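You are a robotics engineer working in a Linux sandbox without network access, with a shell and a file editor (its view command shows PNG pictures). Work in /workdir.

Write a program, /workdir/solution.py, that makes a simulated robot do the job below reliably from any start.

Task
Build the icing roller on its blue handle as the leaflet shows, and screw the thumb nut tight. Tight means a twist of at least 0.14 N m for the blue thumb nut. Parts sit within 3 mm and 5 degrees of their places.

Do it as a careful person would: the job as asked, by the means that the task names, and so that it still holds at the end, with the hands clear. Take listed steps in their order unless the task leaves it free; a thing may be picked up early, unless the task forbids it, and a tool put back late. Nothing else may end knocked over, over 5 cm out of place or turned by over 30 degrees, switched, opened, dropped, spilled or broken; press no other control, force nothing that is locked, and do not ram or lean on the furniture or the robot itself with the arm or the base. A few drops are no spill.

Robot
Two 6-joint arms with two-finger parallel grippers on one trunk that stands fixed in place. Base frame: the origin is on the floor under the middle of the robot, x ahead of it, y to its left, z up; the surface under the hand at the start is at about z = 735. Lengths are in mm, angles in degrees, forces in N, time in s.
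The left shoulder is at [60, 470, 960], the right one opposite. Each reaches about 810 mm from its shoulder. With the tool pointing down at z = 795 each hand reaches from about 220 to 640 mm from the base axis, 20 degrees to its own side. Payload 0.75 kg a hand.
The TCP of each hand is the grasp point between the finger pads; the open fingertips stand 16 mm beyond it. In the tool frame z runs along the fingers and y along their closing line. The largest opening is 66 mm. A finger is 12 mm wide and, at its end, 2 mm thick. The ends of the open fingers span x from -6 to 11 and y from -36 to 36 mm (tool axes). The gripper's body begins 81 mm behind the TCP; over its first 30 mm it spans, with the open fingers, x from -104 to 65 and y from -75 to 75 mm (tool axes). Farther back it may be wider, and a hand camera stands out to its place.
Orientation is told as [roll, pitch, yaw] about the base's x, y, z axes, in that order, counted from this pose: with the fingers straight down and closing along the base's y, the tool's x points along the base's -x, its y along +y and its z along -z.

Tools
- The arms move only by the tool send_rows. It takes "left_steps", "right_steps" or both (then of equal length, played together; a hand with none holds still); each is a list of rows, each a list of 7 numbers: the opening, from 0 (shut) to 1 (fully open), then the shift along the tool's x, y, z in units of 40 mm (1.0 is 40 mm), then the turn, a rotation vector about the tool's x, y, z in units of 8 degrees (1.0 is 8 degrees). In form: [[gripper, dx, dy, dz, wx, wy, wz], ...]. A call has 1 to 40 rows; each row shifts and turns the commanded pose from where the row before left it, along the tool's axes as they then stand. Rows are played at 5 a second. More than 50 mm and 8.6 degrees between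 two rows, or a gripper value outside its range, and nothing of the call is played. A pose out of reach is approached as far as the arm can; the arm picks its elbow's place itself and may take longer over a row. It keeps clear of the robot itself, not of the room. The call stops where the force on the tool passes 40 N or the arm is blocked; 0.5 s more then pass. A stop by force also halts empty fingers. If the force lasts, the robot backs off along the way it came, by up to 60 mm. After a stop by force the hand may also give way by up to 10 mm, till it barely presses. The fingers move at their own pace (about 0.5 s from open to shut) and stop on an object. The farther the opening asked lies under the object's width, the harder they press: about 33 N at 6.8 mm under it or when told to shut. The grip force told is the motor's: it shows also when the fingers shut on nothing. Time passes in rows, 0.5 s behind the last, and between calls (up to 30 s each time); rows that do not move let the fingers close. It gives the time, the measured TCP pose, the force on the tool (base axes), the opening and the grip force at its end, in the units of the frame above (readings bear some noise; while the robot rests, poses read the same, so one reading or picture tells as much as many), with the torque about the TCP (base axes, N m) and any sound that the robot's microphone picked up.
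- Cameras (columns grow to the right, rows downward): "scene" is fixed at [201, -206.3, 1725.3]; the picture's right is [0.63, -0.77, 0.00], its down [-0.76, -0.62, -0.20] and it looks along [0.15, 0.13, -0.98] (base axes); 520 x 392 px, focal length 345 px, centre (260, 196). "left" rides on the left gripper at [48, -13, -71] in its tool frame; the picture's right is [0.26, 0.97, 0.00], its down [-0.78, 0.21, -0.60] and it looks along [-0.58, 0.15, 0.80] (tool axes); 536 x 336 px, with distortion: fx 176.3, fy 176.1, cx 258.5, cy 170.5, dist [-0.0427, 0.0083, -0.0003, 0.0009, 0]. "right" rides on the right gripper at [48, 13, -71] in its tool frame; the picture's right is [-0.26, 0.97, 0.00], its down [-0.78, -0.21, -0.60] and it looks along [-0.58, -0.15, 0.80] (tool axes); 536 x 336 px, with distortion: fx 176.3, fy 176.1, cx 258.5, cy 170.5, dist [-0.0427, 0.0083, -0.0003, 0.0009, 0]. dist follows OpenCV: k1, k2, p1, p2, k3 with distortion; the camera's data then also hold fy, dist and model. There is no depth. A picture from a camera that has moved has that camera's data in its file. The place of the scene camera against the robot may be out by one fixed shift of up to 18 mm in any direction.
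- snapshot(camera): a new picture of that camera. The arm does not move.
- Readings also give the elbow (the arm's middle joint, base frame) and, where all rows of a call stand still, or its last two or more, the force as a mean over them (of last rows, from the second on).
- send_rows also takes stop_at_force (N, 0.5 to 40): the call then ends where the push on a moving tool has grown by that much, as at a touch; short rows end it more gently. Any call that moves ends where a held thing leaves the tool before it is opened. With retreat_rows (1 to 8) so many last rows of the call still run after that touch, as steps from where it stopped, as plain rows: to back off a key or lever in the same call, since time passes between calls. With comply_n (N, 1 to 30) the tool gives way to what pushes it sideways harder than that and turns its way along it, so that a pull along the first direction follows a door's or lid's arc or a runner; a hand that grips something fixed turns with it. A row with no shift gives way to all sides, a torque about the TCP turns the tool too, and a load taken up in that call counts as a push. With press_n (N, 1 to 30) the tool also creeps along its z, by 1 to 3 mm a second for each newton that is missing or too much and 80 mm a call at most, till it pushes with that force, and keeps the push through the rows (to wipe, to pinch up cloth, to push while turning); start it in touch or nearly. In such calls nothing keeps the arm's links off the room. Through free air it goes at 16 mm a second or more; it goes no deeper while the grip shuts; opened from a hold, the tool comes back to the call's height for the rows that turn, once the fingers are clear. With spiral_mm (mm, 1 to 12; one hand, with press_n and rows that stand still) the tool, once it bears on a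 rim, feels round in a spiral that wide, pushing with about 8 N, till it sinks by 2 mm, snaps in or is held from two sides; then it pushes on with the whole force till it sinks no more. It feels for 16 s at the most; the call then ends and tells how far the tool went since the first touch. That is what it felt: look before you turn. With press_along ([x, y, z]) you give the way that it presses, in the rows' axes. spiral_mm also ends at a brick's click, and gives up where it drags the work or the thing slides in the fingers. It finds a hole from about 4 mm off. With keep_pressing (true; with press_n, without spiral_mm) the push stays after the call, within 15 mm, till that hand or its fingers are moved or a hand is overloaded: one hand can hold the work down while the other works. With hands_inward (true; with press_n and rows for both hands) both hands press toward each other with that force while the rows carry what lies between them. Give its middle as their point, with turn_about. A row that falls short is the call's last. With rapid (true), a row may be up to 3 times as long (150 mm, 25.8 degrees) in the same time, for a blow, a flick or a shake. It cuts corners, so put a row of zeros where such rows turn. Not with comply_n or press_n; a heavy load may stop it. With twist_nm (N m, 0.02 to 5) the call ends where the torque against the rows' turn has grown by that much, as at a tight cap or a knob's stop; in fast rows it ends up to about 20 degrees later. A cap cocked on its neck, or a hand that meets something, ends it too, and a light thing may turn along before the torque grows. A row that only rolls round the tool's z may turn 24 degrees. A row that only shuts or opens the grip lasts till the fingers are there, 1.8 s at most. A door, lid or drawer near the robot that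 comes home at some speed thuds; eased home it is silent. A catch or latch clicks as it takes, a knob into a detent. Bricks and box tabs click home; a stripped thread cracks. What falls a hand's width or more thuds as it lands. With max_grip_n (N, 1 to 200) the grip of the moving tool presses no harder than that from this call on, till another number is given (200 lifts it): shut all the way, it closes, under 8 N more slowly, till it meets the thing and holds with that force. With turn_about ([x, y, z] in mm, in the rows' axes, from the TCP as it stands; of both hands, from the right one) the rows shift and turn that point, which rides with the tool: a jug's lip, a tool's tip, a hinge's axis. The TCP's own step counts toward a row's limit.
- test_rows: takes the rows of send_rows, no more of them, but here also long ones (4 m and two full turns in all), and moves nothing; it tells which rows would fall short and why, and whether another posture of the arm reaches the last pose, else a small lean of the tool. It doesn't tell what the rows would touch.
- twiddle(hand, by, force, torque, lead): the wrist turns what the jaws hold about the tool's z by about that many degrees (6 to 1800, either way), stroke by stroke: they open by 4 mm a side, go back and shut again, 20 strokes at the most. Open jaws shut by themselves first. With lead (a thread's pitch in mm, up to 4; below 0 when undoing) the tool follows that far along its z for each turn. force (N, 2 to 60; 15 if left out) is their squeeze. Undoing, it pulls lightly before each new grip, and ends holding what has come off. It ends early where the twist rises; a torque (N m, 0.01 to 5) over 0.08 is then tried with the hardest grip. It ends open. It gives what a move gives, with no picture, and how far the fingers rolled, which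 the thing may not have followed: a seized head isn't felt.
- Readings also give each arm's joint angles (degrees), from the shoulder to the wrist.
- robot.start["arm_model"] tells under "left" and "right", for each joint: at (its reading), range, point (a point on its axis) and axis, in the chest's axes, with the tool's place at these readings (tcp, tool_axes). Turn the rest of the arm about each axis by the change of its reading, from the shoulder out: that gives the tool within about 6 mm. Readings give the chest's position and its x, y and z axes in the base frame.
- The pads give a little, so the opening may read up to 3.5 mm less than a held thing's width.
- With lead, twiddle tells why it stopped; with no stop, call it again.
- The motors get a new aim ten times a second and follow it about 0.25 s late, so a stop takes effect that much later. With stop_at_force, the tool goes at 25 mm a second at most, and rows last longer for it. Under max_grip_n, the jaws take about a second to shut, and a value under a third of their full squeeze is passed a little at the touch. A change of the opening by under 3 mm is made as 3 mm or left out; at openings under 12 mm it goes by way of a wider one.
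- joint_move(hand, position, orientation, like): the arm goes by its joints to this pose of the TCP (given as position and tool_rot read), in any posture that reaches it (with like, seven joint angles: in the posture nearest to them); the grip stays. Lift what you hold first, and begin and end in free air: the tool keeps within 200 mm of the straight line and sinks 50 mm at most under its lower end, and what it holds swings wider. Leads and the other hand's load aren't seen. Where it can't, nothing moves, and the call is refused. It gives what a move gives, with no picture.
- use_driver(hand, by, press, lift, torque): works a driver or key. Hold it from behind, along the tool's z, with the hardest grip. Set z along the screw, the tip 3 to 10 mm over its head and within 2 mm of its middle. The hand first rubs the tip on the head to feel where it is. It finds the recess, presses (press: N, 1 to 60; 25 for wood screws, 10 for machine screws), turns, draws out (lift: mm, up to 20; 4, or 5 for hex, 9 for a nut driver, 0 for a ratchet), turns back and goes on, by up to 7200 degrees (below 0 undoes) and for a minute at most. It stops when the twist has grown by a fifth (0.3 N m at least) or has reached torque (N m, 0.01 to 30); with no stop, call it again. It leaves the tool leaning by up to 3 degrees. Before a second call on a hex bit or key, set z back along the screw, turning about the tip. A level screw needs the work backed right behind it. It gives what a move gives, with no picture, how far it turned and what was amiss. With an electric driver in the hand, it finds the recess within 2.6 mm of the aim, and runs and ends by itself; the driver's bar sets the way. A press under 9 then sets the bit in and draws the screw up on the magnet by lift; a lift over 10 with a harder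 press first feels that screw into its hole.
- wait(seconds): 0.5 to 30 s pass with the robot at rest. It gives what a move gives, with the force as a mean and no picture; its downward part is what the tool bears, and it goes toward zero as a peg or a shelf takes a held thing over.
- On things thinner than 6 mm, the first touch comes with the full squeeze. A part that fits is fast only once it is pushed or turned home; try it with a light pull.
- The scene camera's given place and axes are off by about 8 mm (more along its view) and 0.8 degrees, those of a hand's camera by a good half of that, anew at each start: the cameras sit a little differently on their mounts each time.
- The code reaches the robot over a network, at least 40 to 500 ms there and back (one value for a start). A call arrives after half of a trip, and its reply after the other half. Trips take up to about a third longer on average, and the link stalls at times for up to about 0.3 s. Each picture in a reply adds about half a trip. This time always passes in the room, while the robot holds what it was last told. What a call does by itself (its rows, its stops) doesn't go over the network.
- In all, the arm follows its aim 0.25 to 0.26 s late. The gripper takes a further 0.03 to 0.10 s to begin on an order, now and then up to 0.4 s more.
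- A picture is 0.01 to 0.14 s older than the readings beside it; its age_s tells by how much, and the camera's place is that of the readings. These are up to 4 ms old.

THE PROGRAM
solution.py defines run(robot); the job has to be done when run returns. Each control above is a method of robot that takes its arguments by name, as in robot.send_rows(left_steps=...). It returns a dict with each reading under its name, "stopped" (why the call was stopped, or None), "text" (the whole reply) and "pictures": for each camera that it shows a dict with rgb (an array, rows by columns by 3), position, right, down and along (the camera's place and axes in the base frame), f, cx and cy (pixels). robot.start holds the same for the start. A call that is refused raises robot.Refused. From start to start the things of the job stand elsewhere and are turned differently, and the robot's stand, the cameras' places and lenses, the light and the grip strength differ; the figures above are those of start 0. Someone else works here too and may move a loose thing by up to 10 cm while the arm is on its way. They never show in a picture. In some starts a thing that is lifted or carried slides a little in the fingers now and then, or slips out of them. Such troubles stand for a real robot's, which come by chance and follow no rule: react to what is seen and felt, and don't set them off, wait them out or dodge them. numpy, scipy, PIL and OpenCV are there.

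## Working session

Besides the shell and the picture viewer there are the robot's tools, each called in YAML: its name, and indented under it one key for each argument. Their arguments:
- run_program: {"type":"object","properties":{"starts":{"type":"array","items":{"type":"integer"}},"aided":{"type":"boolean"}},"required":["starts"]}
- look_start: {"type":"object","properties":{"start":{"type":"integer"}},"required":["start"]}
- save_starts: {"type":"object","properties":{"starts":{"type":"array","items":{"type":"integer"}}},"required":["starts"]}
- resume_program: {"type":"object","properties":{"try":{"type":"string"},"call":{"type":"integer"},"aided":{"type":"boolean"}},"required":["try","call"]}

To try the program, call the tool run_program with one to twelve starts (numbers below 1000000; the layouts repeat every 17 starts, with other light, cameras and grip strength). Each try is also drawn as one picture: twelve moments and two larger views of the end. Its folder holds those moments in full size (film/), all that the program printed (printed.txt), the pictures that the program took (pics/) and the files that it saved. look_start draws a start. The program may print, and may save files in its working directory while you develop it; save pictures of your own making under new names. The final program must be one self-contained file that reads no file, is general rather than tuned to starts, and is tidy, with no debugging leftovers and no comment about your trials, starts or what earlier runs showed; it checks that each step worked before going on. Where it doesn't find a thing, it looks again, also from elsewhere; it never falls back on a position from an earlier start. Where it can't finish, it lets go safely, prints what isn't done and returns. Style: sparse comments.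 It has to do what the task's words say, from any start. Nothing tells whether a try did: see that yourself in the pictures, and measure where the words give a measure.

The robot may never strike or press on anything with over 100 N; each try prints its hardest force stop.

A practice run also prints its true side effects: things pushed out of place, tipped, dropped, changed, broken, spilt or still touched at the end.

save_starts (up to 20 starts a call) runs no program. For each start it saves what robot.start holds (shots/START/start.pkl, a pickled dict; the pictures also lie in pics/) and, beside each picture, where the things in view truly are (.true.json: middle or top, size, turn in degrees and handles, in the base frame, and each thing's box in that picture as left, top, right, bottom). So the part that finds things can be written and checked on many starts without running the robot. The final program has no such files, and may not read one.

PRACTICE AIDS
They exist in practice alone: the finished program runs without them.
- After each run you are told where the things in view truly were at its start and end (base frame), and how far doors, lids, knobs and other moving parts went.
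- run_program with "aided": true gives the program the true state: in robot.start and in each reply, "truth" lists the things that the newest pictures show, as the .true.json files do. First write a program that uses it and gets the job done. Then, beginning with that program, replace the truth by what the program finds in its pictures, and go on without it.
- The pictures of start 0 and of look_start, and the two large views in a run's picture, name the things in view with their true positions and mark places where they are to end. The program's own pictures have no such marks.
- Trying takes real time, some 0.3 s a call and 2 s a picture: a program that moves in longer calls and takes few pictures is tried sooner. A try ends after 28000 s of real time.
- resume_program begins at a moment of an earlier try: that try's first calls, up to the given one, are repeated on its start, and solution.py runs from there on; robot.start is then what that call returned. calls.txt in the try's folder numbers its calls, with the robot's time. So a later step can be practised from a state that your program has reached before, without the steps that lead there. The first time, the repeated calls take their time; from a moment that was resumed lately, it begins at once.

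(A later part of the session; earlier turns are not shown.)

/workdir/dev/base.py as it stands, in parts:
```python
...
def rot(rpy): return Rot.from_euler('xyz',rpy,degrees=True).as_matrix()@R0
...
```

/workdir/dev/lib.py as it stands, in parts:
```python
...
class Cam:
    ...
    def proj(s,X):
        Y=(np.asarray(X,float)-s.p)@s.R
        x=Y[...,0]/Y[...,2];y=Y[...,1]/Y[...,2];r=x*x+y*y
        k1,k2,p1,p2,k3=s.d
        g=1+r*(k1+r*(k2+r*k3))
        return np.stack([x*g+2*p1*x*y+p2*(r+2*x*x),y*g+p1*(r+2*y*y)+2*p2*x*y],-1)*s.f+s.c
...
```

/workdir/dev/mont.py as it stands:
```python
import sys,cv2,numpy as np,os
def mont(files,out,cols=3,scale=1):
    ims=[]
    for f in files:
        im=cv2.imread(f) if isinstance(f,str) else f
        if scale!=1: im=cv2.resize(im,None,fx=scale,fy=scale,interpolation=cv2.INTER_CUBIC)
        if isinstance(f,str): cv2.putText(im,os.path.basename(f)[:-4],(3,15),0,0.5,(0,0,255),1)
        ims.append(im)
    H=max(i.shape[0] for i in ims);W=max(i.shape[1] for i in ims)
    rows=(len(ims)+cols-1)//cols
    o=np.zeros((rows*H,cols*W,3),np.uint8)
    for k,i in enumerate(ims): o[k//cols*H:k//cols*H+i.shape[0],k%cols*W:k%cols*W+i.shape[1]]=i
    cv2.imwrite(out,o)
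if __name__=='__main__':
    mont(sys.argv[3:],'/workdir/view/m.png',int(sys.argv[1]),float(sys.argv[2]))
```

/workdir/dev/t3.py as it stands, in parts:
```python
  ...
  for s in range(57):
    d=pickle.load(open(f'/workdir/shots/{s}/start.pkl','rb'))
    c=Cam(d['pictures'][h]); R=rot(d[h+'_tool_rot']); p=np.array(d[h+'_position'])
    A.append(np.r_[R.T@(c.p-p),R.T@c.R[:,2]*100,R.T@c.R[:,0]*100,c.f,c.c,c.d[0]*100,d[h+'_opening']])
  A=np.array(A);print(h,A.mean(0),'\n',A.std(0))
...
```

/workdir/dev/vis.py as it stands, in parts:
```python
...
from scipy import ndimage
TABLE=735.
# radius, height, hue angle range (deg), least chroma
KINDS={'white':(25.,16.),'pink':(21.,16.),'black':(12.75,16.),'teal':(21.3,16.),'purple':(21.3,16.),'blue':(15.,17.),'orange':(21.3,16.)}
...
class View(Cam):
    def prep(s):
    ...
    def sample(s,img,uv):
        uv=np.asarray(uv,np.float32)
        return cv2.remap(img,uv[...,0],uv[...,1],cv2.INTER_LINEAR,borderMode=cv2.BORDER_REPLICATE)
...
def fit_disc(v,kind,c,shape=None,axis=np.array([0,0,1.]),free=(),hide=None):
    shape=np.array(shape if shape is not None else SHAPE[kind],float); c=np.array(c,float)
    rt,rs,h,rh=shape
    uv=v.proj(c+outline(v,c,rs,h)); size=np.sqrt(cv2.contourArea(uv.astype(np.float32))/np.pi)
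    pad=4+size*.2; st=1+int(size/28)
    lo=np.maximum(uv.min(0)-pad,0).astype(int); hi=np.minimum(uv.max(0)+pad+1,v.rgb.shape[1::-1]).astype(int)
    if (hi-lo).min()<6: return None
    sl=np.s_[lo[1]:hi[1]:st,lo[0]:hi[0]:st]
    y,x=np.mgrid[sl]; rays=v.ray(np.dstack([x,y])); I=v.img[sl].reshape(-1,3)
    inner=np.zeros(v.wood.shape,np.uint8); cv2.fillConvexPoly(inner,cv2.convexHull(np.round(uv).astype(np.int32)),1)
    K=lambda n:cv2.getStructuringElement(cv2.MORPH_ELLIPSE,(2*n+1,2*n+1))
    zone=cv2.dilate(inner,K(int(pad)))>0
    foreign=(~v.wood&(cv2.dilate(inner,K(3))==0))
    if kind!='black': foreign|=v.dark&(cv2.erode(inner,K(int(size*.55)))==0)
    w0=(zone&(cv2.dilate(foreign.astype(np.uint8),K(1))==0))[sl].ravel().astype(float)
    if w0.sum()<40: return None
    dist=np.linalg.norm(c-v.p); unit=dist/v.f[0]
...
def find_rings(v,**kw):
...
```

View /workdir/view/m.png

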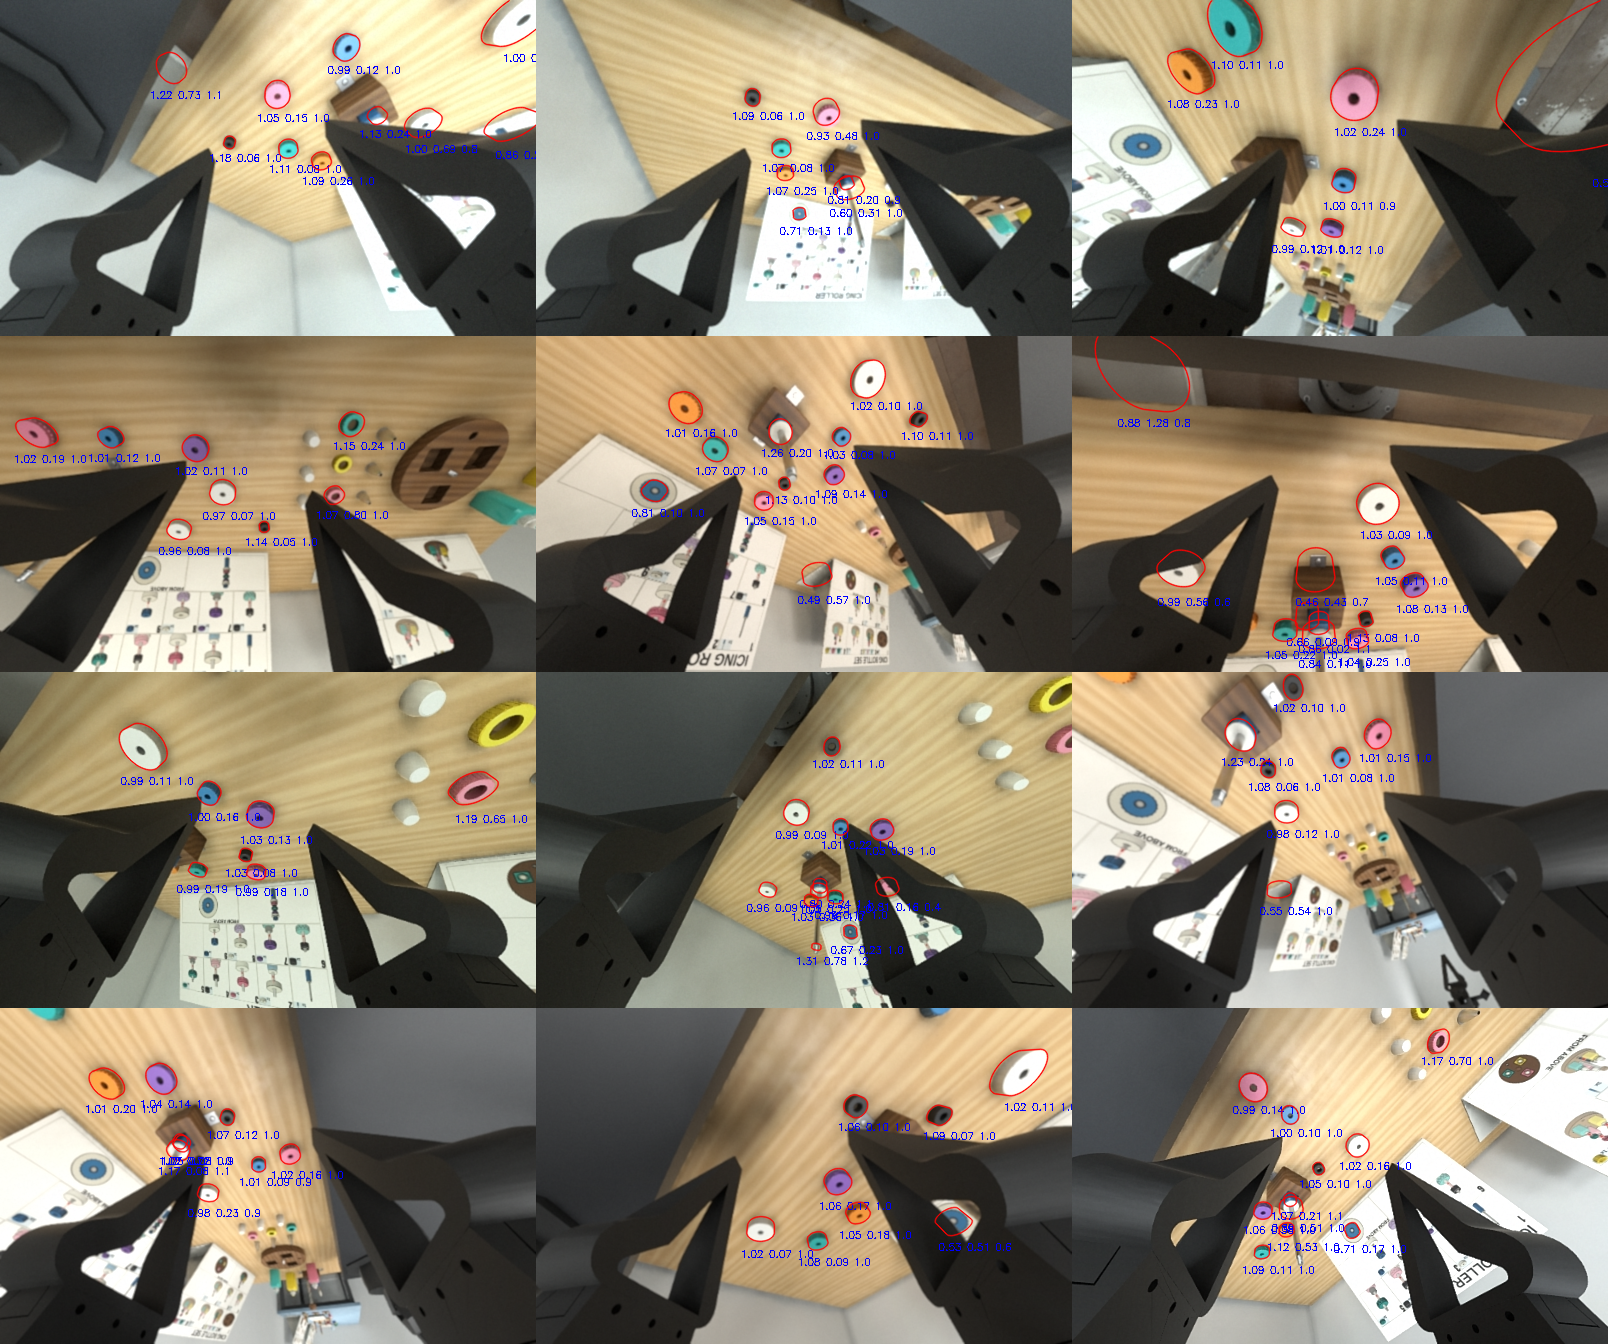

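```bash
cd /workdir/dev; export OMP_NUM_THREADS=1; sed -i 's/I=v.img\[sl\].reshape(-1,3)/I=255*(v.img[sl].reshape(-1,3)\/255)**GAMMA/; s/^TABLE=735./TABLE=735.;GAMMA=2.2/' vis.py
cat > t6.py <<'EOF'
from vis import *
import sys
NAME={'white guide ring':'white','pink pearl ring':'pink','black spacer':'black','teal zigzag ring':'teal','purple wave ring':'purple','blue thumb nut':'blue','orange ribbed ring':'orange'}
def truth_map(log):
    T={}
    for e in log:
        r=e[1] if e[0]=='start' else e[2] if e[0]=='snap' else None
        if r:
            for t in r.get('truth',[]):
                if t['name'] in NAME: T[tuple(t['centre'])]=(NAME[t['name']],np.array([*t['centre'][:2],TABLE+KINDS[NAME[t['name']]][1]]))
    return list(T.values())
def moved(v,x):
    c=Cam.__new__(Cam); c.__dict__.update(v.__dict__); c.p=v.p+x[:3]; c.R=Rot.from_rotvec(x[3:6],degrees=True).as_matrix()@v.R; return c
def pnp(v,pairs):
    X=np.array([p[1] for p in pairs]);U=np.array([p[0]['uv'] for p in pairs])
    s=least_squares(lambda x:np.r_[(moved(v,x).proj(X)-U).ravel(),x[:3]/40,x[3:]/15],np.zeros(6),loss='soft_l1',f_scale=.5)
    return s.x,np.linalg.norm(moved(v,s.x).proj(X)-U,axis=1)
def match(v,F,T):
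    P=[]
    for f in F:
        if f['miss']>.33 or not .85<f['ratio']<1.17 or f['seen']<.6: continue
        c=[(np.linalg.norm(v.proj(X)-f['uv']),X) for k,X in T if k==f['kind']]
        d,X=min(c,key=lambda a:a[0])
        if d<45: P.append((f,X))
    return P
if __name__=='__main__':
  for s in sys.argv[1:]:
    log=pickle.load(open(f'/workdir/runs/006_start{s}/log.pkl','rb')); T=truth_map(log); out=[]
    for e in log:
        if e[0]!='snap' or e[1]=='scene': continue
        v=View(e[2]['pictures'][e[1]]).prep(); p0,Rr=v.p.copy(),v.R.copy()
        P=match(v,find_rings(v),T)
        if len(P)>=3:
            x,r=pnp(v,P)
            while r.max()>3 and len(P)>3: P.pop(r.argmax()); x,r=pnp(v,P)
            m=moved(v,x); v.p,v.R=m.p,m.R
            P=[p for p in match(v,find_rings(v),T) if np.linalg.norm(v.proj(p[1])-p[0]['uv'])<3]
            free=[fit_disc(v,f['kind'],f['c'],free=(1,3)) for f,_ in P]
            v.p,v.R=p0,Rr
            if len(P)>=3:
                x,r=pnp(v,P)
                out.append(dict(h=e[1],pic={k:a for k,a in e[2]['pictures'][e[1]].items() if k!='rgb'},rd={k:a for k,a in e[3].items() if k not in('truth','pictures')},P=P,x=x,r=r,free=free))
    pickle.dump((log[0][1]['arm_model'],out),open(f'cal{s}.pkl','wb'))
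EOF
(python3 t6.py 0 3 & python3 t6.py 24 29; wait); cat > t7.py <<'EOF'
from t6 import *
import collections
S=collections.defaultdict(list)
for s in (0,3,24,29):
    am,out=pickle.load(open(f'cal{s}.pkl','rb'))
    for o in out:
        v=Cam(o['pic']); m=moved(v,o['x'])
        if len(o['P'])>=5:
          for (f,X),g in zip(o['P'],o['free']):
            if g: S[f['kind']].append([np.linalg.norm(f['cam'])/np.linalg.norm(X-m.p),np.linalg.norm(g['cam'])/np.linalg.norm(X-m.p),*g['shape'],f['blur'],f['size'],f['miss']])
        if s==0 and len(o['P'])>=5: print(o['h'][0],np.array(o['rd'][o['h']+'_joint angles']),o['x'],len(o['P']),'%.2f'%o['r'].mean())
np.set_printoptions(precision=3)
for k,a in S.items():
    a=np.array(a); big=a[a[:,7]>np.percentile(a[:,7],70)]; print(k,np.median(a,0),a[:,0].std().round(3),'\n   big',np.median(big,0),big[:,0].std().round(3))
EOF
python3 t7.py
```

```text
r [45.   5.3  0.  88.2 -0.2 87.7 44.8] [ 0.09 -2.92  0.15 -2.81 -2.52  3.97] 7 0.14
r [45.   5.2  0.  88.2 -0.3 87.7 44.8] [ 0.29 -2.41  0.26 -2.87 -2.5   3.94] 5 0.13
r [45.   5.1  0.  88.2 -0.3 87.7 44.8] [-1.27 -3.13 -0.17 -2.78 -2.79  3.95] 6 0.17
r [45.1  5.1  0.  88.3 -0.4 87.7 44.8] [-1.06 -2.94 -0.28 -2.78 -2.73  3.92] 6 0.10
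r [ 43.8   7.1   0.   87.7   8.1  91.  -10. ] [ 6.93 -2.    1.32 -2.19 -2.57  3.93] 7 0.13
r [ 31.7 -21.1   0.  126.4  14.2  64.7   5.5] [ 1.7  -5.62 -1.58 -3.4  -2.88  4.4 ] 5 0.19
r [ 20.7   5.7   0.  104.4   6.5  71.7 -29.9] [ 4.27 -3.19  3.18 -3.21 -1.84  4.74] 6 0.13
r [ 48.4   1.9   0.   92.5   6.2  93.3 -22.2] [ 8.15 -0.62  2.18 -1.92 -2.74  3.94] 8 0.12
r [ 39.3  -7.1   0.  121.1  -5.5  57.6 -35.1] [ 7.85  0.18  6.57 -3.03 -2.38  5.04] 6 0.07
r [ 44.2   5.1   0.  131.3 -13.1  30.  -39. ] [ 7.84  3.6   7.08 -2.35 -2.06  6.17] 6 0.16
r [ 34.2  -1.1   0.  104.2   8.7  63.2 -47.3] [ 7.99 -0.65  4.35 -3.19 -2.7   4.31] 6 0.21
r [ 51.    7.9   0.   92.2 -13.   69.   36.8] [-0.53 -2.02  1.58 -3.31 -3.13  4.14] 5 0.07
r [ 31.2 -10.9   0.  113.1  10.2  86.1 -24.9] [ 6.31 -2.73  2.02 -2.71 -2.37  4.27] 5 0.06
r [ 26.8  -6.7   0.  108.8  -5.4  64.3  27.3] [-2.62 -3.33  1.63 -4.1  -2.07  4.21] 5 0.07
r [ 52.6  17.6   0.   77.9   9.6  81.  -18.5] [ 6.96 -0.16  1.72 -2.03 -3.23  3.86] 5 0.07
r [65.9 25.4  0.  69.5 -8.3 82.5 74.4] [-4.03 -2.53 -0.67 -2.15 -3.41  4.  ] 7 0.16
r [53.6 14.1  0.  82.2 -2.9 80.9 44.1] [-1.6  -3.54 -0.49 -2.47 -3.26  4.11] 5 0.11
r [ 59.8  14.8   0.   81.1 -13.   78.   31.7] [ 0.87 -3.27  2.23 -2.46 -3.39  4.06] 7 0.11
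r [ 26.3 -19.9   0.  136.1   6.2  67.3 -22.6] [ 6.54 -5.7   2.1  -2.76 -1.97  5.21] 6 0.06
r [ 58.3   8.    0.  103.3   0.5  59.3 -48. ] [ 9.4   6.1   8.49 -2.45 -2.85  4.97] 5 0.17
r [ 16.1 -12.8   0.  112.6  10.   75.1 -44.8] [ 7.5  -3.7   2.68 -3.52 -1.65  4.21] 7 0.12
r [ 35.4   8.9   0.  125.7  -9.2  44.9 -20.6] [ 7.3  -1.36  5.2  -2.39 -1.8   6.27] 6 0.08
r [ 35.5   3.2   0.  119.2  -4.7  54.  -41. ] [ 8.74  0.28  5.51 -2.66 -2.    5.61] 7 0.13
l [ 59.1   6.5   0.  110.2   2.7  56.3  -9.1] [ 2.66  1.98 -1.89 -0.75  1.74  2.77] 5 0.13
l [ 63.4  37.5   0.   48.5   4.2 100.8  -0.7] [ 3.8   4.64 -3.12 -0.72  1.66  1.94] 6 0.13
l [51.  33.7  0.  52.4  8.  81.7 31.8] [ 1.01  6.41 -2.96 -1.44  1.7   1.76] 7 0.22
l [ 62.1  25.9   0.   93.9   3.3  60.1 -44.1] [ 3.24  0.97 -3.66 -0.66  1.66  2.9 ] 5 0.10
l [ 73.6  35.7   0.   50.1 -10.8 101.7 -36.9] [ 5.05 -0.54 -2.61 -0.26  1.62  2.03] 6 0.18
l [54.9 22.6  0.  73.4 -3.3 86.8 35.9] [ 1.34  5.2   0.68 -0.85  1.69  2.27] 5 0.16
l [ 65.6  22.5   0.  100.3  10.   43.6  44.4] [ 1.97  3.01 -3.59 -0.81  1.77  2.91] 5 0.08
l [ 61.2  21.7   0.   65.1   0.9  94.4 -27. ] [ 5.15  1.29 -3.15 -0.7   1.9   1.98] 5 0.10
l [ 34.6 -12.6   0.  106.3  46.   61.7 -68.9] [ 3.33 -2.07 -0.41 -1.56  2.07  1.53] 5 0.13
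l [ 34.6 -12.7   0.  106.3  46.   61.7 -68.9] [ 3.05 -1.65 -0.5  -1.59  2.05  1.52] 5 0.13
white [ 0.995  0.997 25.    24.887 16.     5.32   0.747 13.882  0.085] 0.015 
   big [ 0.999  1.005 25.    25.423 16.     5.537  0.739 19.616  0.078] 0.008
black [ 1.016  1.116 12.7   14.034 16.     6.711  0.75   8.322  0.088] 0.062 
   big [ 1.008  1.106 12.7   14.063 16.     6.713  0.755 10.635  0.093] 0.051
pink [ 1.002  1.01  20.3   20.548 16.     5.479  1.03  10.98   0.154] 0.018 
   big [ 0.995  1.011 20.3   20.578 16.     5.796  1.076 16.343  0.137] 0.009
purple [ 1.037  1.041 20.3   20.779 16.     5.75   1.124 10.678  0.116] 0.015 
   big [ 1.027  1.026 20.3   20.462 16.     5.721  1.237 13.961  0.116] 0.009
blue [ 0.994  0.999 14.7   14.964 17.     4.508  1.03   9.415  0.097] 0.014 
   big [ 0.99   0.992 14.7   14.858 17.     4.459  1.146 12.254  0.1  ] 0.009
teal [ 1.025  1.024 20.3   20.443 16.     5.471  1.163  9.78   0.095] 0.017 
   big [ 1.014  1.011 20.3   20.31  16.     5.527  1.274 14.385  0.093] 0.01
orange [ 0.99   0.988 20.5   20.22  16.     5.123  1.029 10.848  0.182] 0.03 
   big [ 0.977  0.978 20.5   20.397 16.     5.086  1.132 14.999  0.184] 0.009
```

```bash
cd /workdir/dev; export OMP_NUM_THREADS=1; cat > t8.py <<'EOF'
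from t6 import *
J=[0,1,3,4,5,6]
def fk(m,q):
    R=np.eye(3);t=np.zeros(3);P=[];A=[]
    for j,i in enumerate(J):
        a=np.array(m['axis'][i]);a/=np.linalg.norm(a);p=np.array(m['point'][i])+[0,0,960]
        P.append(R@p+t);A.append(R@a)
        Q=Rot.from_rotvec(a*(q[j]-m['at'][i]),degrees=True).as_matrix()
        t=t+R@(p-Q@p);R=R@Q
    return R@(np.array(m['tcp'])+[0,0,960])+t,R@np.array(m['tool_axes']).T,np.array(P),np.array(A)
def grav(m,q):
    p,R,P,A=fk(m,q)
    masses=[(1,.8,(P[1]+P[2])/2),(2,.35,P[2]*.5+P[3]*.5),(3,.4,P[3]*.3+P[4]*.7),(5,.7,p-R[:,2]*115-R[:,0]*10)]
    return np.array([sum(np.cross(x-P[j],[0,0,-9.81*w])@A[j] for k,w,x in masses if k>=j) for j in range(6)])/1000
if __name__=='__main__':
 for s in (0,3,24,29):
  am,out=pickle.load(open(f'cal{s}.pkl','rb'))
  for h in('right','left'):
    O=[o for o in out if o['h']==h and len(o['P'])>=4 and o['r'].max()<1]; m=am[h]
    D=[];prevq=None
    for o in O:
        q=np.array(o['rd'][h+'_joint angles'])[J]; p,R,P,A=fk(m,q); pr=np.array(o['rd'][h+'_position']);Rr=rot(o['rd'][h+'_tool_rot']); c=Cam(o['pic'])
        o.update(q=q,tau=grav(m,q),P_=P,A_=A,pr=pr,Rr=Rr,c=c)
        D.append(np.r_[p-pr,Rot.from_matrix(R@Rr.T).as_rotvec(degrees=True),Rr.T@(c.p-pr)])
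    D=np.array(D);print(s,h,len(O),'fk-read',D.mean(0),D.std(0))
    def pose(o,x):
        dq=np.radians(x[:6]+x[15:21]*o['tau'])
        w=dq@o['A_']; t=sum(dq[j]*np.cross(o['A_'][j],o['pr']-o['P_'][j]) for j in range(6))+x[6:9]
        Q=Rot.from_rotvec(w).as_matrix()@Rot.from_rotvec(x[21:24],degrees=True).as_matrix(); c=o['c']; v=moved(c,np.zeros(6))
        t=t+np.cross(np.radians(x[21:24]),o['pr']-o['P_'][1])
        v.p=o['pr']+t+Q@(c.p-o['pr']+o['Rr']@x[9:12]); v.R=Q@o['Rr']@Rot.from_rotvec(x[12:15],degrees=True).as_matrix()@o['Rr'].T@c.R
        return v
    for name,sd in (('offs',np.r_[[3]*6,[.01]*3,[4]*3,[.5]*3,[.001]*6,[.001]*3]),('offs+grav',np.r_[[3]*6,[.01]*3,[4]*3,[.5]*3,[1]*6,[.001]*3]),('all',np.r_[[3]*6,[20]*3,[4]*3,[.5]*3,[1]*6,[1]*3])):
        def res(x): return np.concatenate([(pose(o,x).proj(np.array([p[1] for p in o['P']]))-np.array([p[0]['uv'] for p in o['P']])).ravel() for o in O])
        so=least_squares(lambda x:np.r_[res(x*sd)*2,x],np.zeros(24)); x=so.x*sd
        E=np.array([np.r_[moved(o['c'],o['x']).p-pose(o,x).p,Rot.from_matrix(moved(o['c'],o['x']).R@pose(o,x).R.T).as_rotvec(degrees=True)] for o in O])
        print('   ',name,'rms %.2f'%res(x).std(),'q',x[:6],'b',x[6:9],x[21:],'m',x[9:15],'k',x[15:21],'E',E.std(0))
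EOF
python3 t8.py
```

```text
0 right 26 fk-read [ -0.     0.05  -0.12   0.     0.01   0.01  48.71  12.57 -70.37] [0.21 0.21 0.25 0.04 0.05 0.05 0.19 0.54 0.15]
    offs rms 0.37 q [ 1.21  0.29 -0.29 -3.44 -0.16 -2.33] b [0. 0. 0.] [ 0. -0.  0.] m [ 0.62 -2.95 -3.33  0.31 -0.05 -0.27] k [ 0. -0. -0. -0. -0.  0.] E [1.64 1.26 1.07 0.36 0.26 0.09]
    offs+grav rms 0.33 q [ 1.2   1.03 -0.58 -3.43 -0.21 -2.45] b [ 0.  0. -0.] [ 0. -0.  0.] m [ 1.09 -3.01 -5.94  0.29 -0.04 -0.14] k [ 0.   -0.06  0.03 -0.89 -0.64 -0.06] E [1.46 1.37 1.08 0.35 0.25 0.1 ]
    all rms 0.22 q [ 0.8  -0.57  0.45 -3.48 -0.12 -2.56] b [ 1.91  4.78 -2.08] [-0.46  0.09  0.34] m [ 1.9  -4.1  -5.98  0.14 -0.2   0.  ] k [ 0.    0.03 -0.04 -0.41 -0.53  0.02] E [0.93 1.39 0.91 0.36 0.17 0.11]
0 left 20 fk-read [  0.08   0.08  -0.     0.01   0.01   0.04  47.44 -13.08 -70.88] [0.28 0.19 0.26 0.03 0.05 0.06 0.32 0.56 0.48]
    offs rms 0.29 q [-0.64 -0.17  0.09  1.86  0.13  1.16] b [-0.  0. -0.] [-0.  0.  0.] m [ 1.04  5.59  4.5   0.06 -0.   -0.17] k [ 0.  0. -0.  0. -0. -0.] E [1.58 1.6  1.93 0.35 0.26 0.07]
    offs+grav rms 0.28 q [-0.59 -0.52  0.23  1.8   0.06  1.19] b [-0.  0. -0.] [-0.  0.  0.] m [ 0.85  5.65  4.95  0.09  0.02 -0.2 ] k [ 0.    0.03  0.01  0.08 -0.06 -0.07] E [1.49 1.62 1.97 0.35 0.26 0.07]
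    all rms 0.19 q [-0.65 -0.29  0.01  1.76  0.26  1.16] b [-1.98  0.78 -1.77] [0.16 0.24 0.09] m [ 0.74  5.88  2.62  0.13  0.09 -0.13] k [ 0.   -0.   -0.07 -0.45 -0.47 -0.11] E [1.51 1.61 1.91 0.34 0.24 0.07]
3 right 23 fk-read [  0.11  -0.04   0.02   0.01   0.    -0.03  48.2   13.21 -70.44] [0.25 0.18 0.26 0.04 0.04 0.06 0.4  0.16 0.2 ]
    offs rms 0.32 q [-0.19 -0.33  0.04  1.08 -0.33  1.05] b [-0. -0.  0.] [0. 0. 0.] m [-3.58 -0.61 -3.48  0.48 -0.49 -0.  ] k [ 0.  0. -0.  0. -0.  0.] E [2.08 0.98 1.   0.14 0.32 0.07]
    offs+grav rms 0.30 q [-0.22 -0.64  0.43  1.11 -0.24  0.98] b [-0. -0. -0.] [ 0.  0. -0.] m [-3.88 -0.57 -2.44  0.47 -0.49  0.03] k [-0.    0.03 -0.11  0.36  0.46  0.43] E [2.05 0.97 1.01 0.14 0.31 0.07]
    all rms 0.19 q [-0.25 -0.27  0.02  1.03 -0.33  0.94] b [-2.01 -1.74  0.51] [ 0.1   0.31 -0.08] m [-4.55 -0.27 -3.46  0.53 -0.39 -0.  ] k [-0.   -0.   -0.09 -0.02  0.31  0.42] E [2.13 0.82 1.05 0.14 0.33 0.07]
3 left 18 fk-read [  0.05   0.05   0.     0.01   0.02   0.01  48.26 -13.34 -71.02] [0.27 0.2  0.3  0.06 0.05 0.05 0.46 0.33 0.21]
    offs rms 0.47 q [-0.86  0.31 -0.11  0.65  0.74  0.01] b [ 0. -0. -0.] [ 0. -0.  0.] m [ 3.57 -0.11 -5.98 -0.32  0.34 -0.01] k [-0. -0.  0. -0.  0.  0.] E [0.69 1.14 0.74 0.17 0.17 0.16]
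    offs+grav rms 0.43 q [-0.89  0.54 -0.44  0.71  0.63 -0.1 ] b [ 0. -0.  0.] [ 0. -0.  0.] m [ 3.54 -0.28 -5.82 -0.4   0.34 -0.03] k [-0.   -0.03  0.08 -0.03  1.15  0.61] E [0.66 1.12 0.71 0.18 0.14 0.15]
    all rms 0.20 q [-0.2  -1.37  1.14  0.85  0.27  0.36] b [ 6.87 -1.58  0.94] [ 0.63 -0.02  0.09] m [ 3.43  0.03 -5.74 -0.44  0.39 -0.03] k [-0.    0.06  0.01 -0.2   0.02  0.41] E [0.89 0.6  0.56 0.12 0.15 0.05]
24 right 22 fk-read [ -0.03   0.01   0.05   0.01   0.    -0.    48.43  13.17 -70.42] [0.26 0.24 0.3  0.06 0.06 0.05 0.39 0.38 0.15]
    offs rms 0.35 q [-0.66 -0.37  0.15  2.42 -0.58  0.53] b [-0. -0. -0.] [-0.  0. -0.] m [-6.45 -3.79  2.16 -0.37 -0.52  0.06] k [-0.  0.  0. -0. -0.  0.] E [1.08 0.99 1.4  0.14 0.29 0.05]
    offs+grav rms 0.34 q [-0.65 -0.7   0.31  2.41 -0.68  0.54] b [-0. -0. -0.] [-0.  0. -0.] m [-7.06 -3.6   2.71 -0.33 -0.43  0.06] k [0.   0.03 0.01 0.14 0.11 0.22] E [1.04 0.89 1.37 0.13 0.27 0.05]
    all rms 0.26 q [-0.91 -0.45 -0.09  2.5  -0.65  0.36] b [-1.87 -1.61 -0.04] [-0.25  0.33  0.03] m [-7.04 -3.47  1.41 -0.29 -0.36 -0.03] k [ 0.   -0.01 -0.02 -0.35 -0.02  0.23] E [1.03 0.71 1.41 0.11 0.25 0.06]
24 left 13 fk-read [  0.01   0.02  -0.15   0.02   0.     0.    48.38 -13.34 -71.07] [0.23 0.19 0.37 0.05 0.07 0.04 0.52 0.29 0.28]
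    offs rms 0.45 q [ 0.35 -0.76  0.99  1.13 -2.38  4.63] b [-0.  0. -0.] [-0.  0. -0.] m [ 4.07  3.36 -1.68  0.1  -0.59 -0.23] k [ 0.  0. -0.  0. -0. -0.] E [1.23 1.16 1.38 0.12 0.27 0.08]
    offs+grav rms 0.33 q [ 0.3  -2.27  1.85  1.19 -2.65  4.58] b [-0.  0. -0.] [-0.  0.  0.] m [ 2.55  1.87  1.54 -0.2  -0.4  -0.24] k [-0.    0.12 -0.06  1.28  0.09 -0.25] E [1.04 1.11 1.3  0.2  0.2  0.04]
    all rms 0.18 q [-0.07  0.35 -0.07  1.1  -2.39  4.23] b [-7.16  3.77 -0.39] [-0.5 -0.   0.1] m [ 2.87  2.23 -0.21 -0.21 -0.3  -0.17] k [-0.   -0.01 -0.03  0.32  0.11  0.11] E [0.56 0.55 0.9  0.11 0.1  0.04]
29 right 27 fk-read [ -0.06  -0.03  -0.     0.     0.01  -0.01  47.62  12.71 -70.44] [0.2  0.19 0.24 0.05 0.05 0.06 0.24 0.47 0.18]
    offs rms 0.27 q [ 0.32 -0.26  0.18 -0.79 -0.05  2.62] b [-0.  0.  0.] [0. 0. 0.] m [ 1.01  2.88 -5.68 -0.1  -0.19  0.07] k [-0. -0. -0. -0. -0. -0.] E [2.09 2.26 1.08 0.35 0.36 0.07]
    offs+grav rms 0.24 q [ 0.32 -0.05  0.29 -0.8   0.03  2.67] b [-0.  0.  0.] [0. 0. 0.] m [ 0.87  2.71 -6.51 -0.14 -0.14  0.04] k [ 0.   -0.01 -0.07 -0.17 -0.26  0.09] E [2.04 2.17 1.01 0.34 0.35 0.07]
    all rms 0.22 q [ 0.23 -0.01  0.2  -0.81 -0.04  2.59] b [-0.61  0.39  3.11] [-0.13  0.14 -0.01] m [ 0.83  2.57 -4.6  -0.16 -0.16  0.05] k [ 0.   -0.01 -0.06  0.08  0.15  0.14] E [2.01 2.11 1.   0.34 0.35 0.07]
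29 left 13 fk-read [  0.04   0.08  -0.2    0.03   0.02   0.01  48.43 -12.12 -70.87] [0.15 0.25 0.28 0.06 0.03 0.05 0.54 0.39 0.24]
    offs rms 0.15 q [ 0.49  0.   -0.08 -1.09 -0.16  2.13] b [-0. -0. -0.] [-0.  0.  0.] m [ 3.88 -5.03 -3.94 -0.5   0.12 -0.01] k [-0. -0.  0.  0.  0. -0.] E [1.19 0.97 0.76 0.15 0.17 0.07]
    offs+grav rms 0.14 q [ 0.48  0.48 -0.57 -1.09  0.11  2.06] b [-0. -0.  0.] [ 0. -0. -0.] m [ 3.44 -4.16 -3.37 -0.38  0.16 -0.02] k [-0.   -0.04  0.02  0.16  0.19 -0.16] E [0.98 0.66 0.88 0.12 0.13 0.05]
    all rms 0.12 q [ 0.29  1.11 -1.52 -1.18 -0.03  1.92] b [-3.87 -0.64  3.38] [-0.06 -0.35 -0.02] m [ 3.94 -3.8  -1.66 -0.32  0.02 -0.03] k [ 0.   -0.04  0.23  0.25  0.53  0.04] E [1.1  0.7  0.55 0.12 0.16 0.04]
```

```bash
cd /workdir
cd dev; cat > t9.py <<'EOF'
from vis import *
from mont import mont
ims=[]
for s,h in ((0,'right'),(24,'right'),(3,'left'),(29,'left')):
    L=[e for e in pickle.load(open(f'/workdir/runs/006_start{s}/log.pkl','rb')) if e[0]=='snap' and e[1]==h]
    for e in (L[3],L[1]):
        im=e[2]['pictures'][h]['rgb'][95:235,150:370,::-1]
        im=(255*(im/255.)**.6).astype(np.uint8)
        ims.append(cv2.resize(im,None,fx=3.5,fy=3.5,interpolation=cv2.INTER_CUBIC))
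mont(ims[:6],'/workdir/view/m.png',2)
EOF
python3 t9.py
```

```text
(no output)
```

View /workdir/view/m.png

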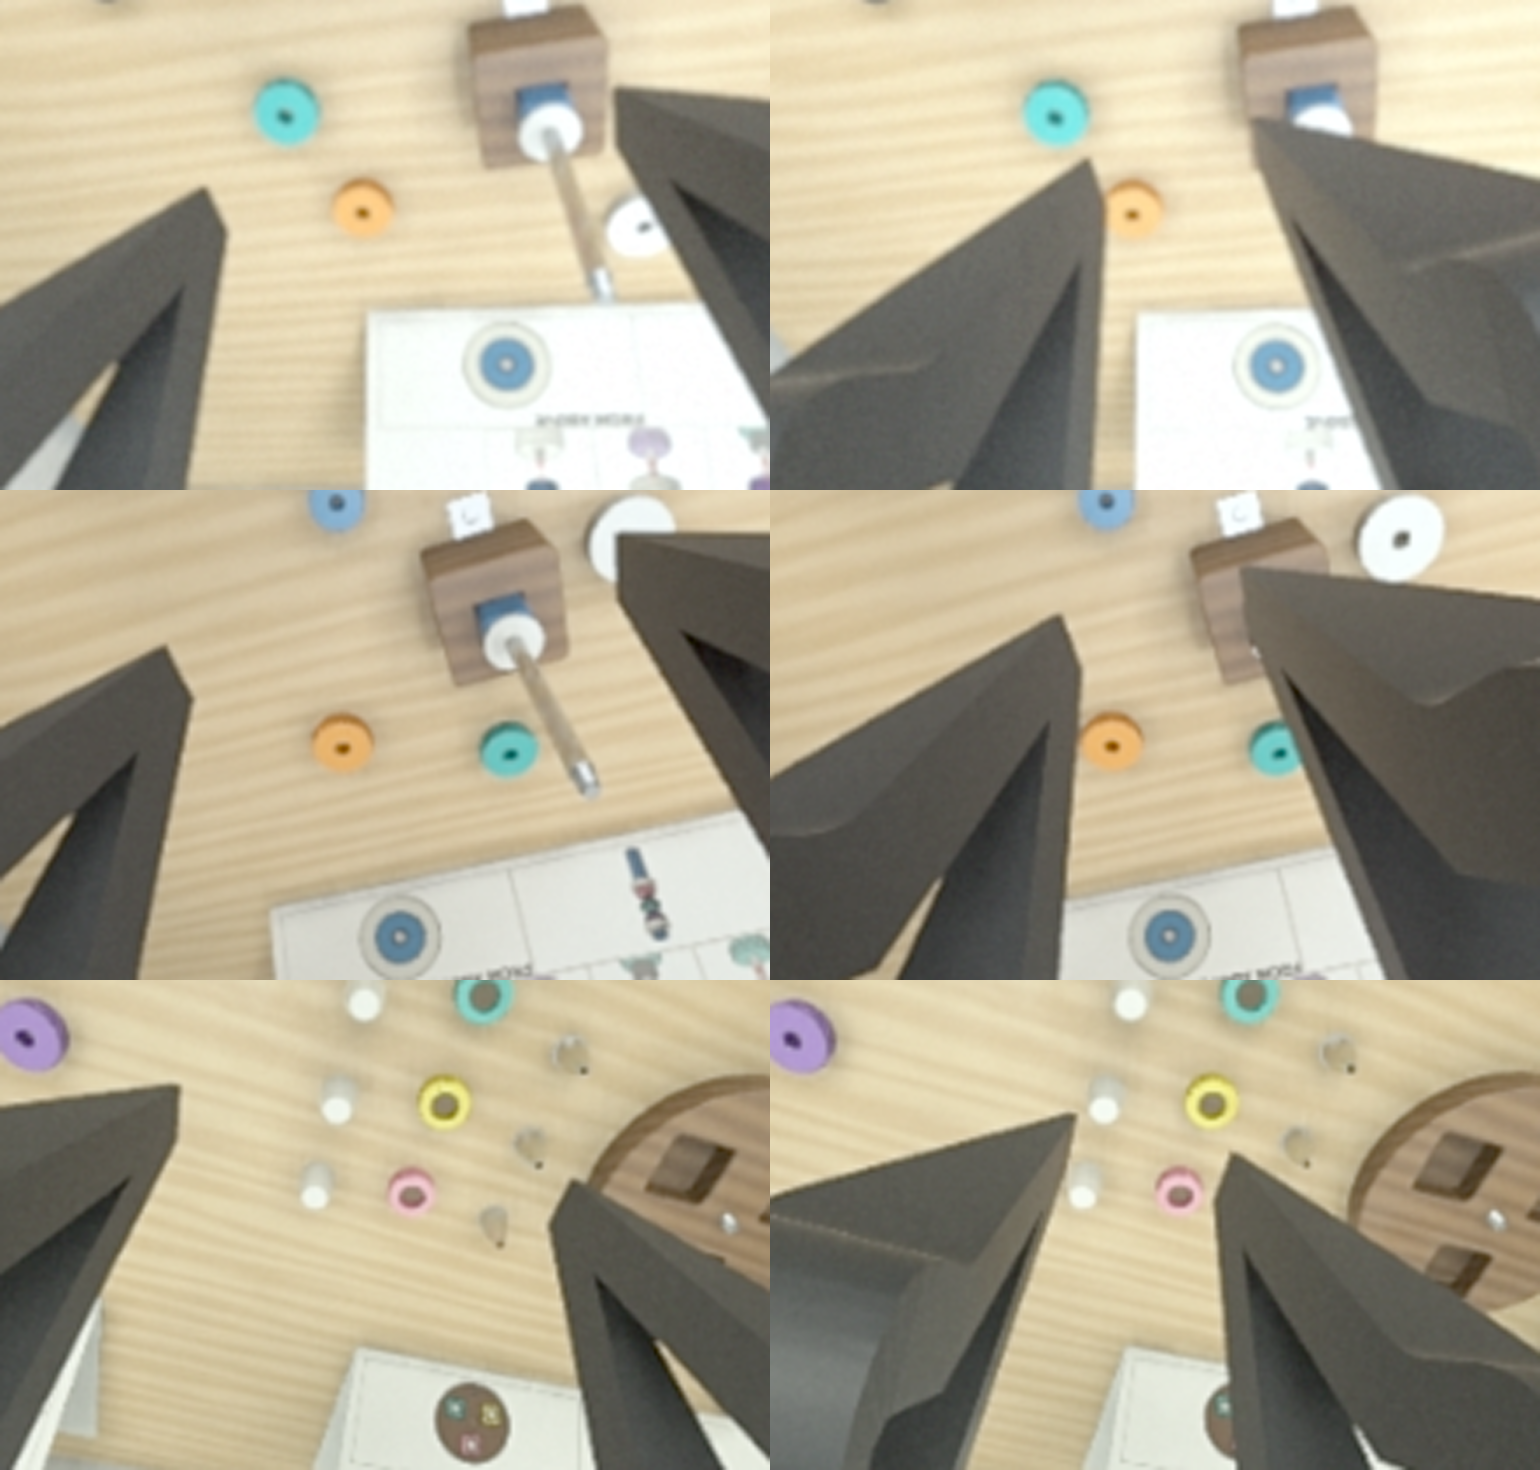

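```bash
cd /workdir/dev; export OMP_NUM_THREADS=1; cat > t10.py <<'EOF'
from vis import *
from mont import mont
def mount(h):
    s=1 if h=='right' else -1
    z=np.array([-.5769,-.1528*s,.8024]);x=np.array([-.256*s,.9667,0]);z/=np.linalg.norm(z);x/=np.linalg.norm(x)
    return np.array([48,12.75*s,-70.7]),np.c_[x,np.cross(z,x),z]
TIP=np.array([[14,12,-12],[8.5,1.5,15.5],[-1.5,.5,15.5],[-8,0,-25.]])
def edges(tip,op):
    P=[];T=[]
    for s in(1,-1):
        V=(tip+[0,op/2,0])*[1,s,1]
        for i,n in((0,10),(1,4),(2,10)):
            k=np.linspace(.25,.75,n) if i==1 else np.linspace(.08,.92,n)
            P.append(V[i]+k[:,None]*(V[i+1]-V[i]));T.append(np.tile((V[i+1]-V[i])*s,(n,1)))
    return np.vstack(P),np.vstack(T)
def normals(v,P,T):
    uv=v.proj(P);t=v.proj(P+T*.01)-uv;n=np.c_[t[:,1],-t[:,0]]
    return uv,n/np.linalg.norm(n,axis=1)[:,None]
def locate(pic,h,op,tip):
    v=View(pic);p0,v.R=mount(h);v.p=p0
    g=(v.rgb.astype(np.float32).mean(2)/255)**2.2; lg=np.log(cv2.GaussianBlur(g,(0,0),1)+.01)
    P,T=edges(tip,op);uv,n=normals(v,P,T)
    if n[12,0]*(uv[12,0]-uv[36,0])>0: n=-n;T=-T
    G=np.mgrid[-14:15:1.5,-14:15:1.5,-14:15:2].reshape(3,-1).T
    U=v.proj(P[None]-G[:,None])
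    sc=np.minimum(v.sample(lg,U+n*3)-v.sample(lg,U-n*3),1.5).mean(1)
    d=G[sc.argmax()]
    for w in(5,3.5,3):
        v.p=p0+d;uv,n=normals(v,P,T);ts=np.linspace(-w,w,25)
        pr=v.sample(g,uv[:,None]+ts[None,:,None]*n[:,None]);a,b=pr[:,:3].mean(1),pr[:,-3:].mean(1)
        e=w-2*w/24*(np.clip((pr-a[:,None])/(b-a+1e-6)[:,None],0,1).sum(1)-.5);ok=b>3*a
        tg=uv+e[:,None]*n;v.p=p0
        s=least_squares(lambda d:((v.proj(P-d)-tg)*n).sum(1)[ok],d,loss='soft_l1',f_scale=.3);d=s.x
    return d,tg,n,ok,s.fun,v
if __name__=='__main__':
    items=[]
    for s in range(57):
        d=pickle.load(open(f'/workdir/shots/{s}/start.pkl','rb'))
        for h in('left','right'): items.append(((s,h),d['pictures'][h],h,d[h+'_opening']))
    for s in(0,3,24,29):
      for h in('left','right'):
        L=[e for e in pickle.load(open(f'/workdir/runs/006_start{s}/log.pkl','rb')) if e[0]=='snap' and e[1]==h]
        for i in (0,1): items.append(((s,h),L[i][2]['pictures'][h],h,L[i][3][h+'_opening']))
    keys=sorted(set(i[0] for i in items)); tip=TIP.copy()
    for rnd in range(4):
        Z=[locate(p,h,op,tip) for k,p,h,op in items]
        print('rms',np.percentile([np.sqrt(np.mean(z[4]**2)) for z in Z],[50,90,100]),'ok',np.percentile([z[3].sum() for z in Z],[0,10,50]))
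        D=np.zeros((len(keys),6))
        for it,z in zip(items,Z): D[keys.index(it[0]),:3]=z[0]
        from scipy.sparse import lil_matrix
        def res(x,sp=False):
            t=x[:12].reshape(4,3);D=x[12:].reshape(-1,6);out=[];idx=[]
            for (k,p,h,op),z in zip(items,Z):
                d=D[keys.index(k)];v=z[5];p0,R=mount(h);v.p=p0+d[:3];v.R=Rot.from_rotvec(d[3:],degrees=True).as_matrix()@R
                r=((v.proj(edges(t,op)[0])-z[1])*z[2]).sum(1)[z[3]]/.3; out.append(r/(1+(r/2)**2)**.25);idx+=[keys.index(k)]*len(r)
            out.append((D/[3.5,3.5,3.5,.35,.35,.35]).ravel());idx+=list(np.repeat(np.arange(len(keys)),6))
            out.append([(t[0,2]+12)*10,(t[3,2]+25)*10,(t[1,2]-t[2,2])*3,(t[2,1]-.5)*.1])
            r=np.concatenate(out)
            if sp:
                S=lil_matrix((len(r),len(x)));S[:,:12]=1
                for i,k in enumerate(idx): S[i,12+6*k:18+6*k]=1
                return S
            return r
        x=np.r_[tip.ravel(),D.ravel()]
        so=least_squares(res,x,jac_sparsity=res(x,True),max_nfev=25,x_scale='jac');tip=so.x[:12].reshape(4,3);D=so.x[12:].reshape(-1,6);print(tip.tolist(),D.mean(0),D.std(0))
    for s in(0,3,24,29):
      for h in('right','left'): print(s,h,D[keys.index((s,h))],[z[0] for it,z in zip(items,Z) if it[0]==(s,h)])
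    print(np.abs(D).max(0))
EOF
time python3 t10.py
```

```text
rms [0.72 0.86 1.08] ok [32. 42. 47.]
[[14.349946412644467, 13.361398959361706, -12.01131855583337], [8.442295535377694, 0.4400505270468945, 17.78422262130705], [-1.3605709140711184, -0.16308396008985132, 16.527571423704394], [-14.003218910735049, 2.6565845938482693, -24.99454726200183]] [ 0.02  0.42  0.06 -0.05  0.   -0.02] [3.63 2.87 4.22 0.17 0.21 0.27]
rms [0.37 0.55 0.76] ok [33. 45. 48.]
[[14.325621691284267, 13.838163621303712, -12.01275474340093], [8.476496069870977, 0.3567345752185488, 17.911219785096172], [-1.5521605560580756, -0.07633818337688145, 16.823159972314702], [-16.303977115473895, 3.9228801932075004, -25.016309427038646]] [-0.01  0.37  0.31 -0.08  0.   -0.03] [3.63 2.82 4.22 0.23 0.24 0.28]
rms [0.31 0.47 0.66] ok [33. 45. 48.]
[[14.335010978121835, 13.85267960510926, -12.008678018305625], [8.519901647601477, 0.3263326903902327, 17.84895112996353], [-1.526617362529978, -0.09278784104718084, 16.792634165603552], [-16.431410939666698, 4.004125867419498, -25.02257793473526]] [-0.    0.36  0.33 -0.08  0.01 -0.03] [3.63 2.82 4.22 0.24 0.24 0.28]
rms [0.31 0.48 0.66] ok [33. 45. 48.]
[[14.337577731826997, 13.877909169560485, -12.008158730089527], [8.53166704003532, 0.324996983819267, 17.846547745043832], [-1.5176119909434935, -0.09224664132980624, 16.794664875982345], [-16.43950626568715, 4.012778670679405, -25.023380699448698]] [ 0.01  0.35  0.34 -0.09  0.01 -0.03] [3.63 2.82 4.22 0.24 0.24 0.28]
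0 right [ 1.58 -4.49 -2.55  0.03 -0.01  0.02] [array([ 1.53, -4.59, -2.48]), array([ 1.66, -4.5 , -2.83]), array([ 1.62, -4.56, -2.75])]
0 left [ 1.09  5.76  5.78  0.07 -0.    0.28] [array([1.  , 5.28, 5.99]), array([1.03, 5.37, 5.74]), array([1.11, 5.4 , 5.51])]
3 right [-4.23 -0.6  -3.32  0.48 -0.28  0.06] [array([-4.6 , -1.33, -3.7 ]), array([-4.23, -0.99, -4.74]), array([-4.37, -1.22, -4.34])]
3 left [ 3.12 -0.1  -4.69 -0.32  0.57  0.02] [array([ 3.84,  0.28, -4.19]), array([ 3.85,  0.28, -4.27]), array([ 3.99,  0.28, -4.71])]
24 right [-6.81 -4.37  3.35 -0.33 -0.33 -0.32] [array([-7.24, -3.56,  3.22]), array([-7.32, -3.65,  3.38]), array([-7.3 , -3.75,  3.21])]
24 left [ 3.67  1.86  0.8  -0.19 -0.29 -0.21] [array([3.45, 2.37, 0.48]), array([3.3 , 2.31, 0.36]), array([3.34, 2.36, 0.59])]
29 right [ 1.27  1.43 -4.76 -0.35 -0.15 -0.01] [array([ 1.04,  1.94, -4.63]), array([ 1.01,  1.85, -4.75]), array([ 1.14,  1.89, -4.91])]
29 left [ 5.22 -4.92 -4.5  -0.26  0.12  0.19] [array([ 5.3 , -4.85, -4.37]), array([ 5.35, -4.83, -4.59]), array([ 5.53, -4.83, -5.15])]
[ 9.25  9.03 11.89  0.78  0.78  0.71]
real	0m53.304s
user	0m52.874s
sys	0m1.581s
```

```bash
cd /workdir
cd dev; export OMP_NUM_THREADS=1; cat > t11.py <<'EOF'
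from t6 import *
from mont import mont
ims=[]
def circ(c,r): return np.array(c)+r*RING
def box(c,a,b,z0,z1):
    V=np.array([[c[0]+i*a,c[1]+j*b,z] for z in(z0,z1) for i,j in((1,1),(1,-1),(-1,-1),(-1,1))])
    return [V[:4],V[4:]]+[V[[i,i+4]] for i in range(4)]
cands=[]
for s,H in((0,(440,-150)),(3,(440,-150)),(24,(440,-150)),(29,(390,-150))):
    am,out=pickle.load(open(f'cal{s}.pkl','rb'))
    log=[e for e in pickle.load(open(f'/workdir/runs/006_start{s}/log.pkl','rb')) if e[0]=='snap']
    for o in out:
        if len(o['P'])<5: continue
        v=moved(Cam(o['pic']),o['x']); v.rgb=[e[2]['pictures'][e[1]]['rgb'] for e in log if np.allclose(e[2]['pictures'][e[1]]['position'],o['pic']['position'])][0]
        U=v.proj(np.array([[*H,735],[*H,944.]]))
        d=cv2.remap(v.rgb,*[np.linspace(U[0,i],U[1,i],10).astype(np.float32)[None] for i in (0,1)],1)[0].max(1)
        if (U>10).all() and (U<[525,325]).all() and (d[5:]>70).all(): cands.append((np.linalg.norm(v.p-[*H,850]),v,H))
cands.sort(key=lambda a:a[0])
for _,v,H in cands[:8]:
    U=v.proj(np.array([[*H,735],[*H,944.]]));c=U.mean(0);k=max(np.abs(U[0]-U[1]).max()*.5+32,55);f=400/(2*k)
    M=np.array([[f,0,200-f*c[0]],[0,f,200-f*c[1]]]);im=cv2.warpAffine(v.rgb[:,:,::-1],M,(400,400),flags=cv2.INTER_CUBIC);raw=im.copy()
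    for L in box(H,30,30,735,785)+box(H,11,11,785,811)+[circ([*H,815],15),circ([*H,944],4),circ([*H,930],4.5)]:
        cv2.polylines(im,[((v.proj(L)*f+M[:,2])*8).astype(np.int32)],True,(0,0,255),1,cv2.LINE_AA,3)
    ims+=[raw,im]
mont(ims[:12],'/workdir/view/m.png',4)
EOF
python3 t11.py
```

```text
(no output)
```

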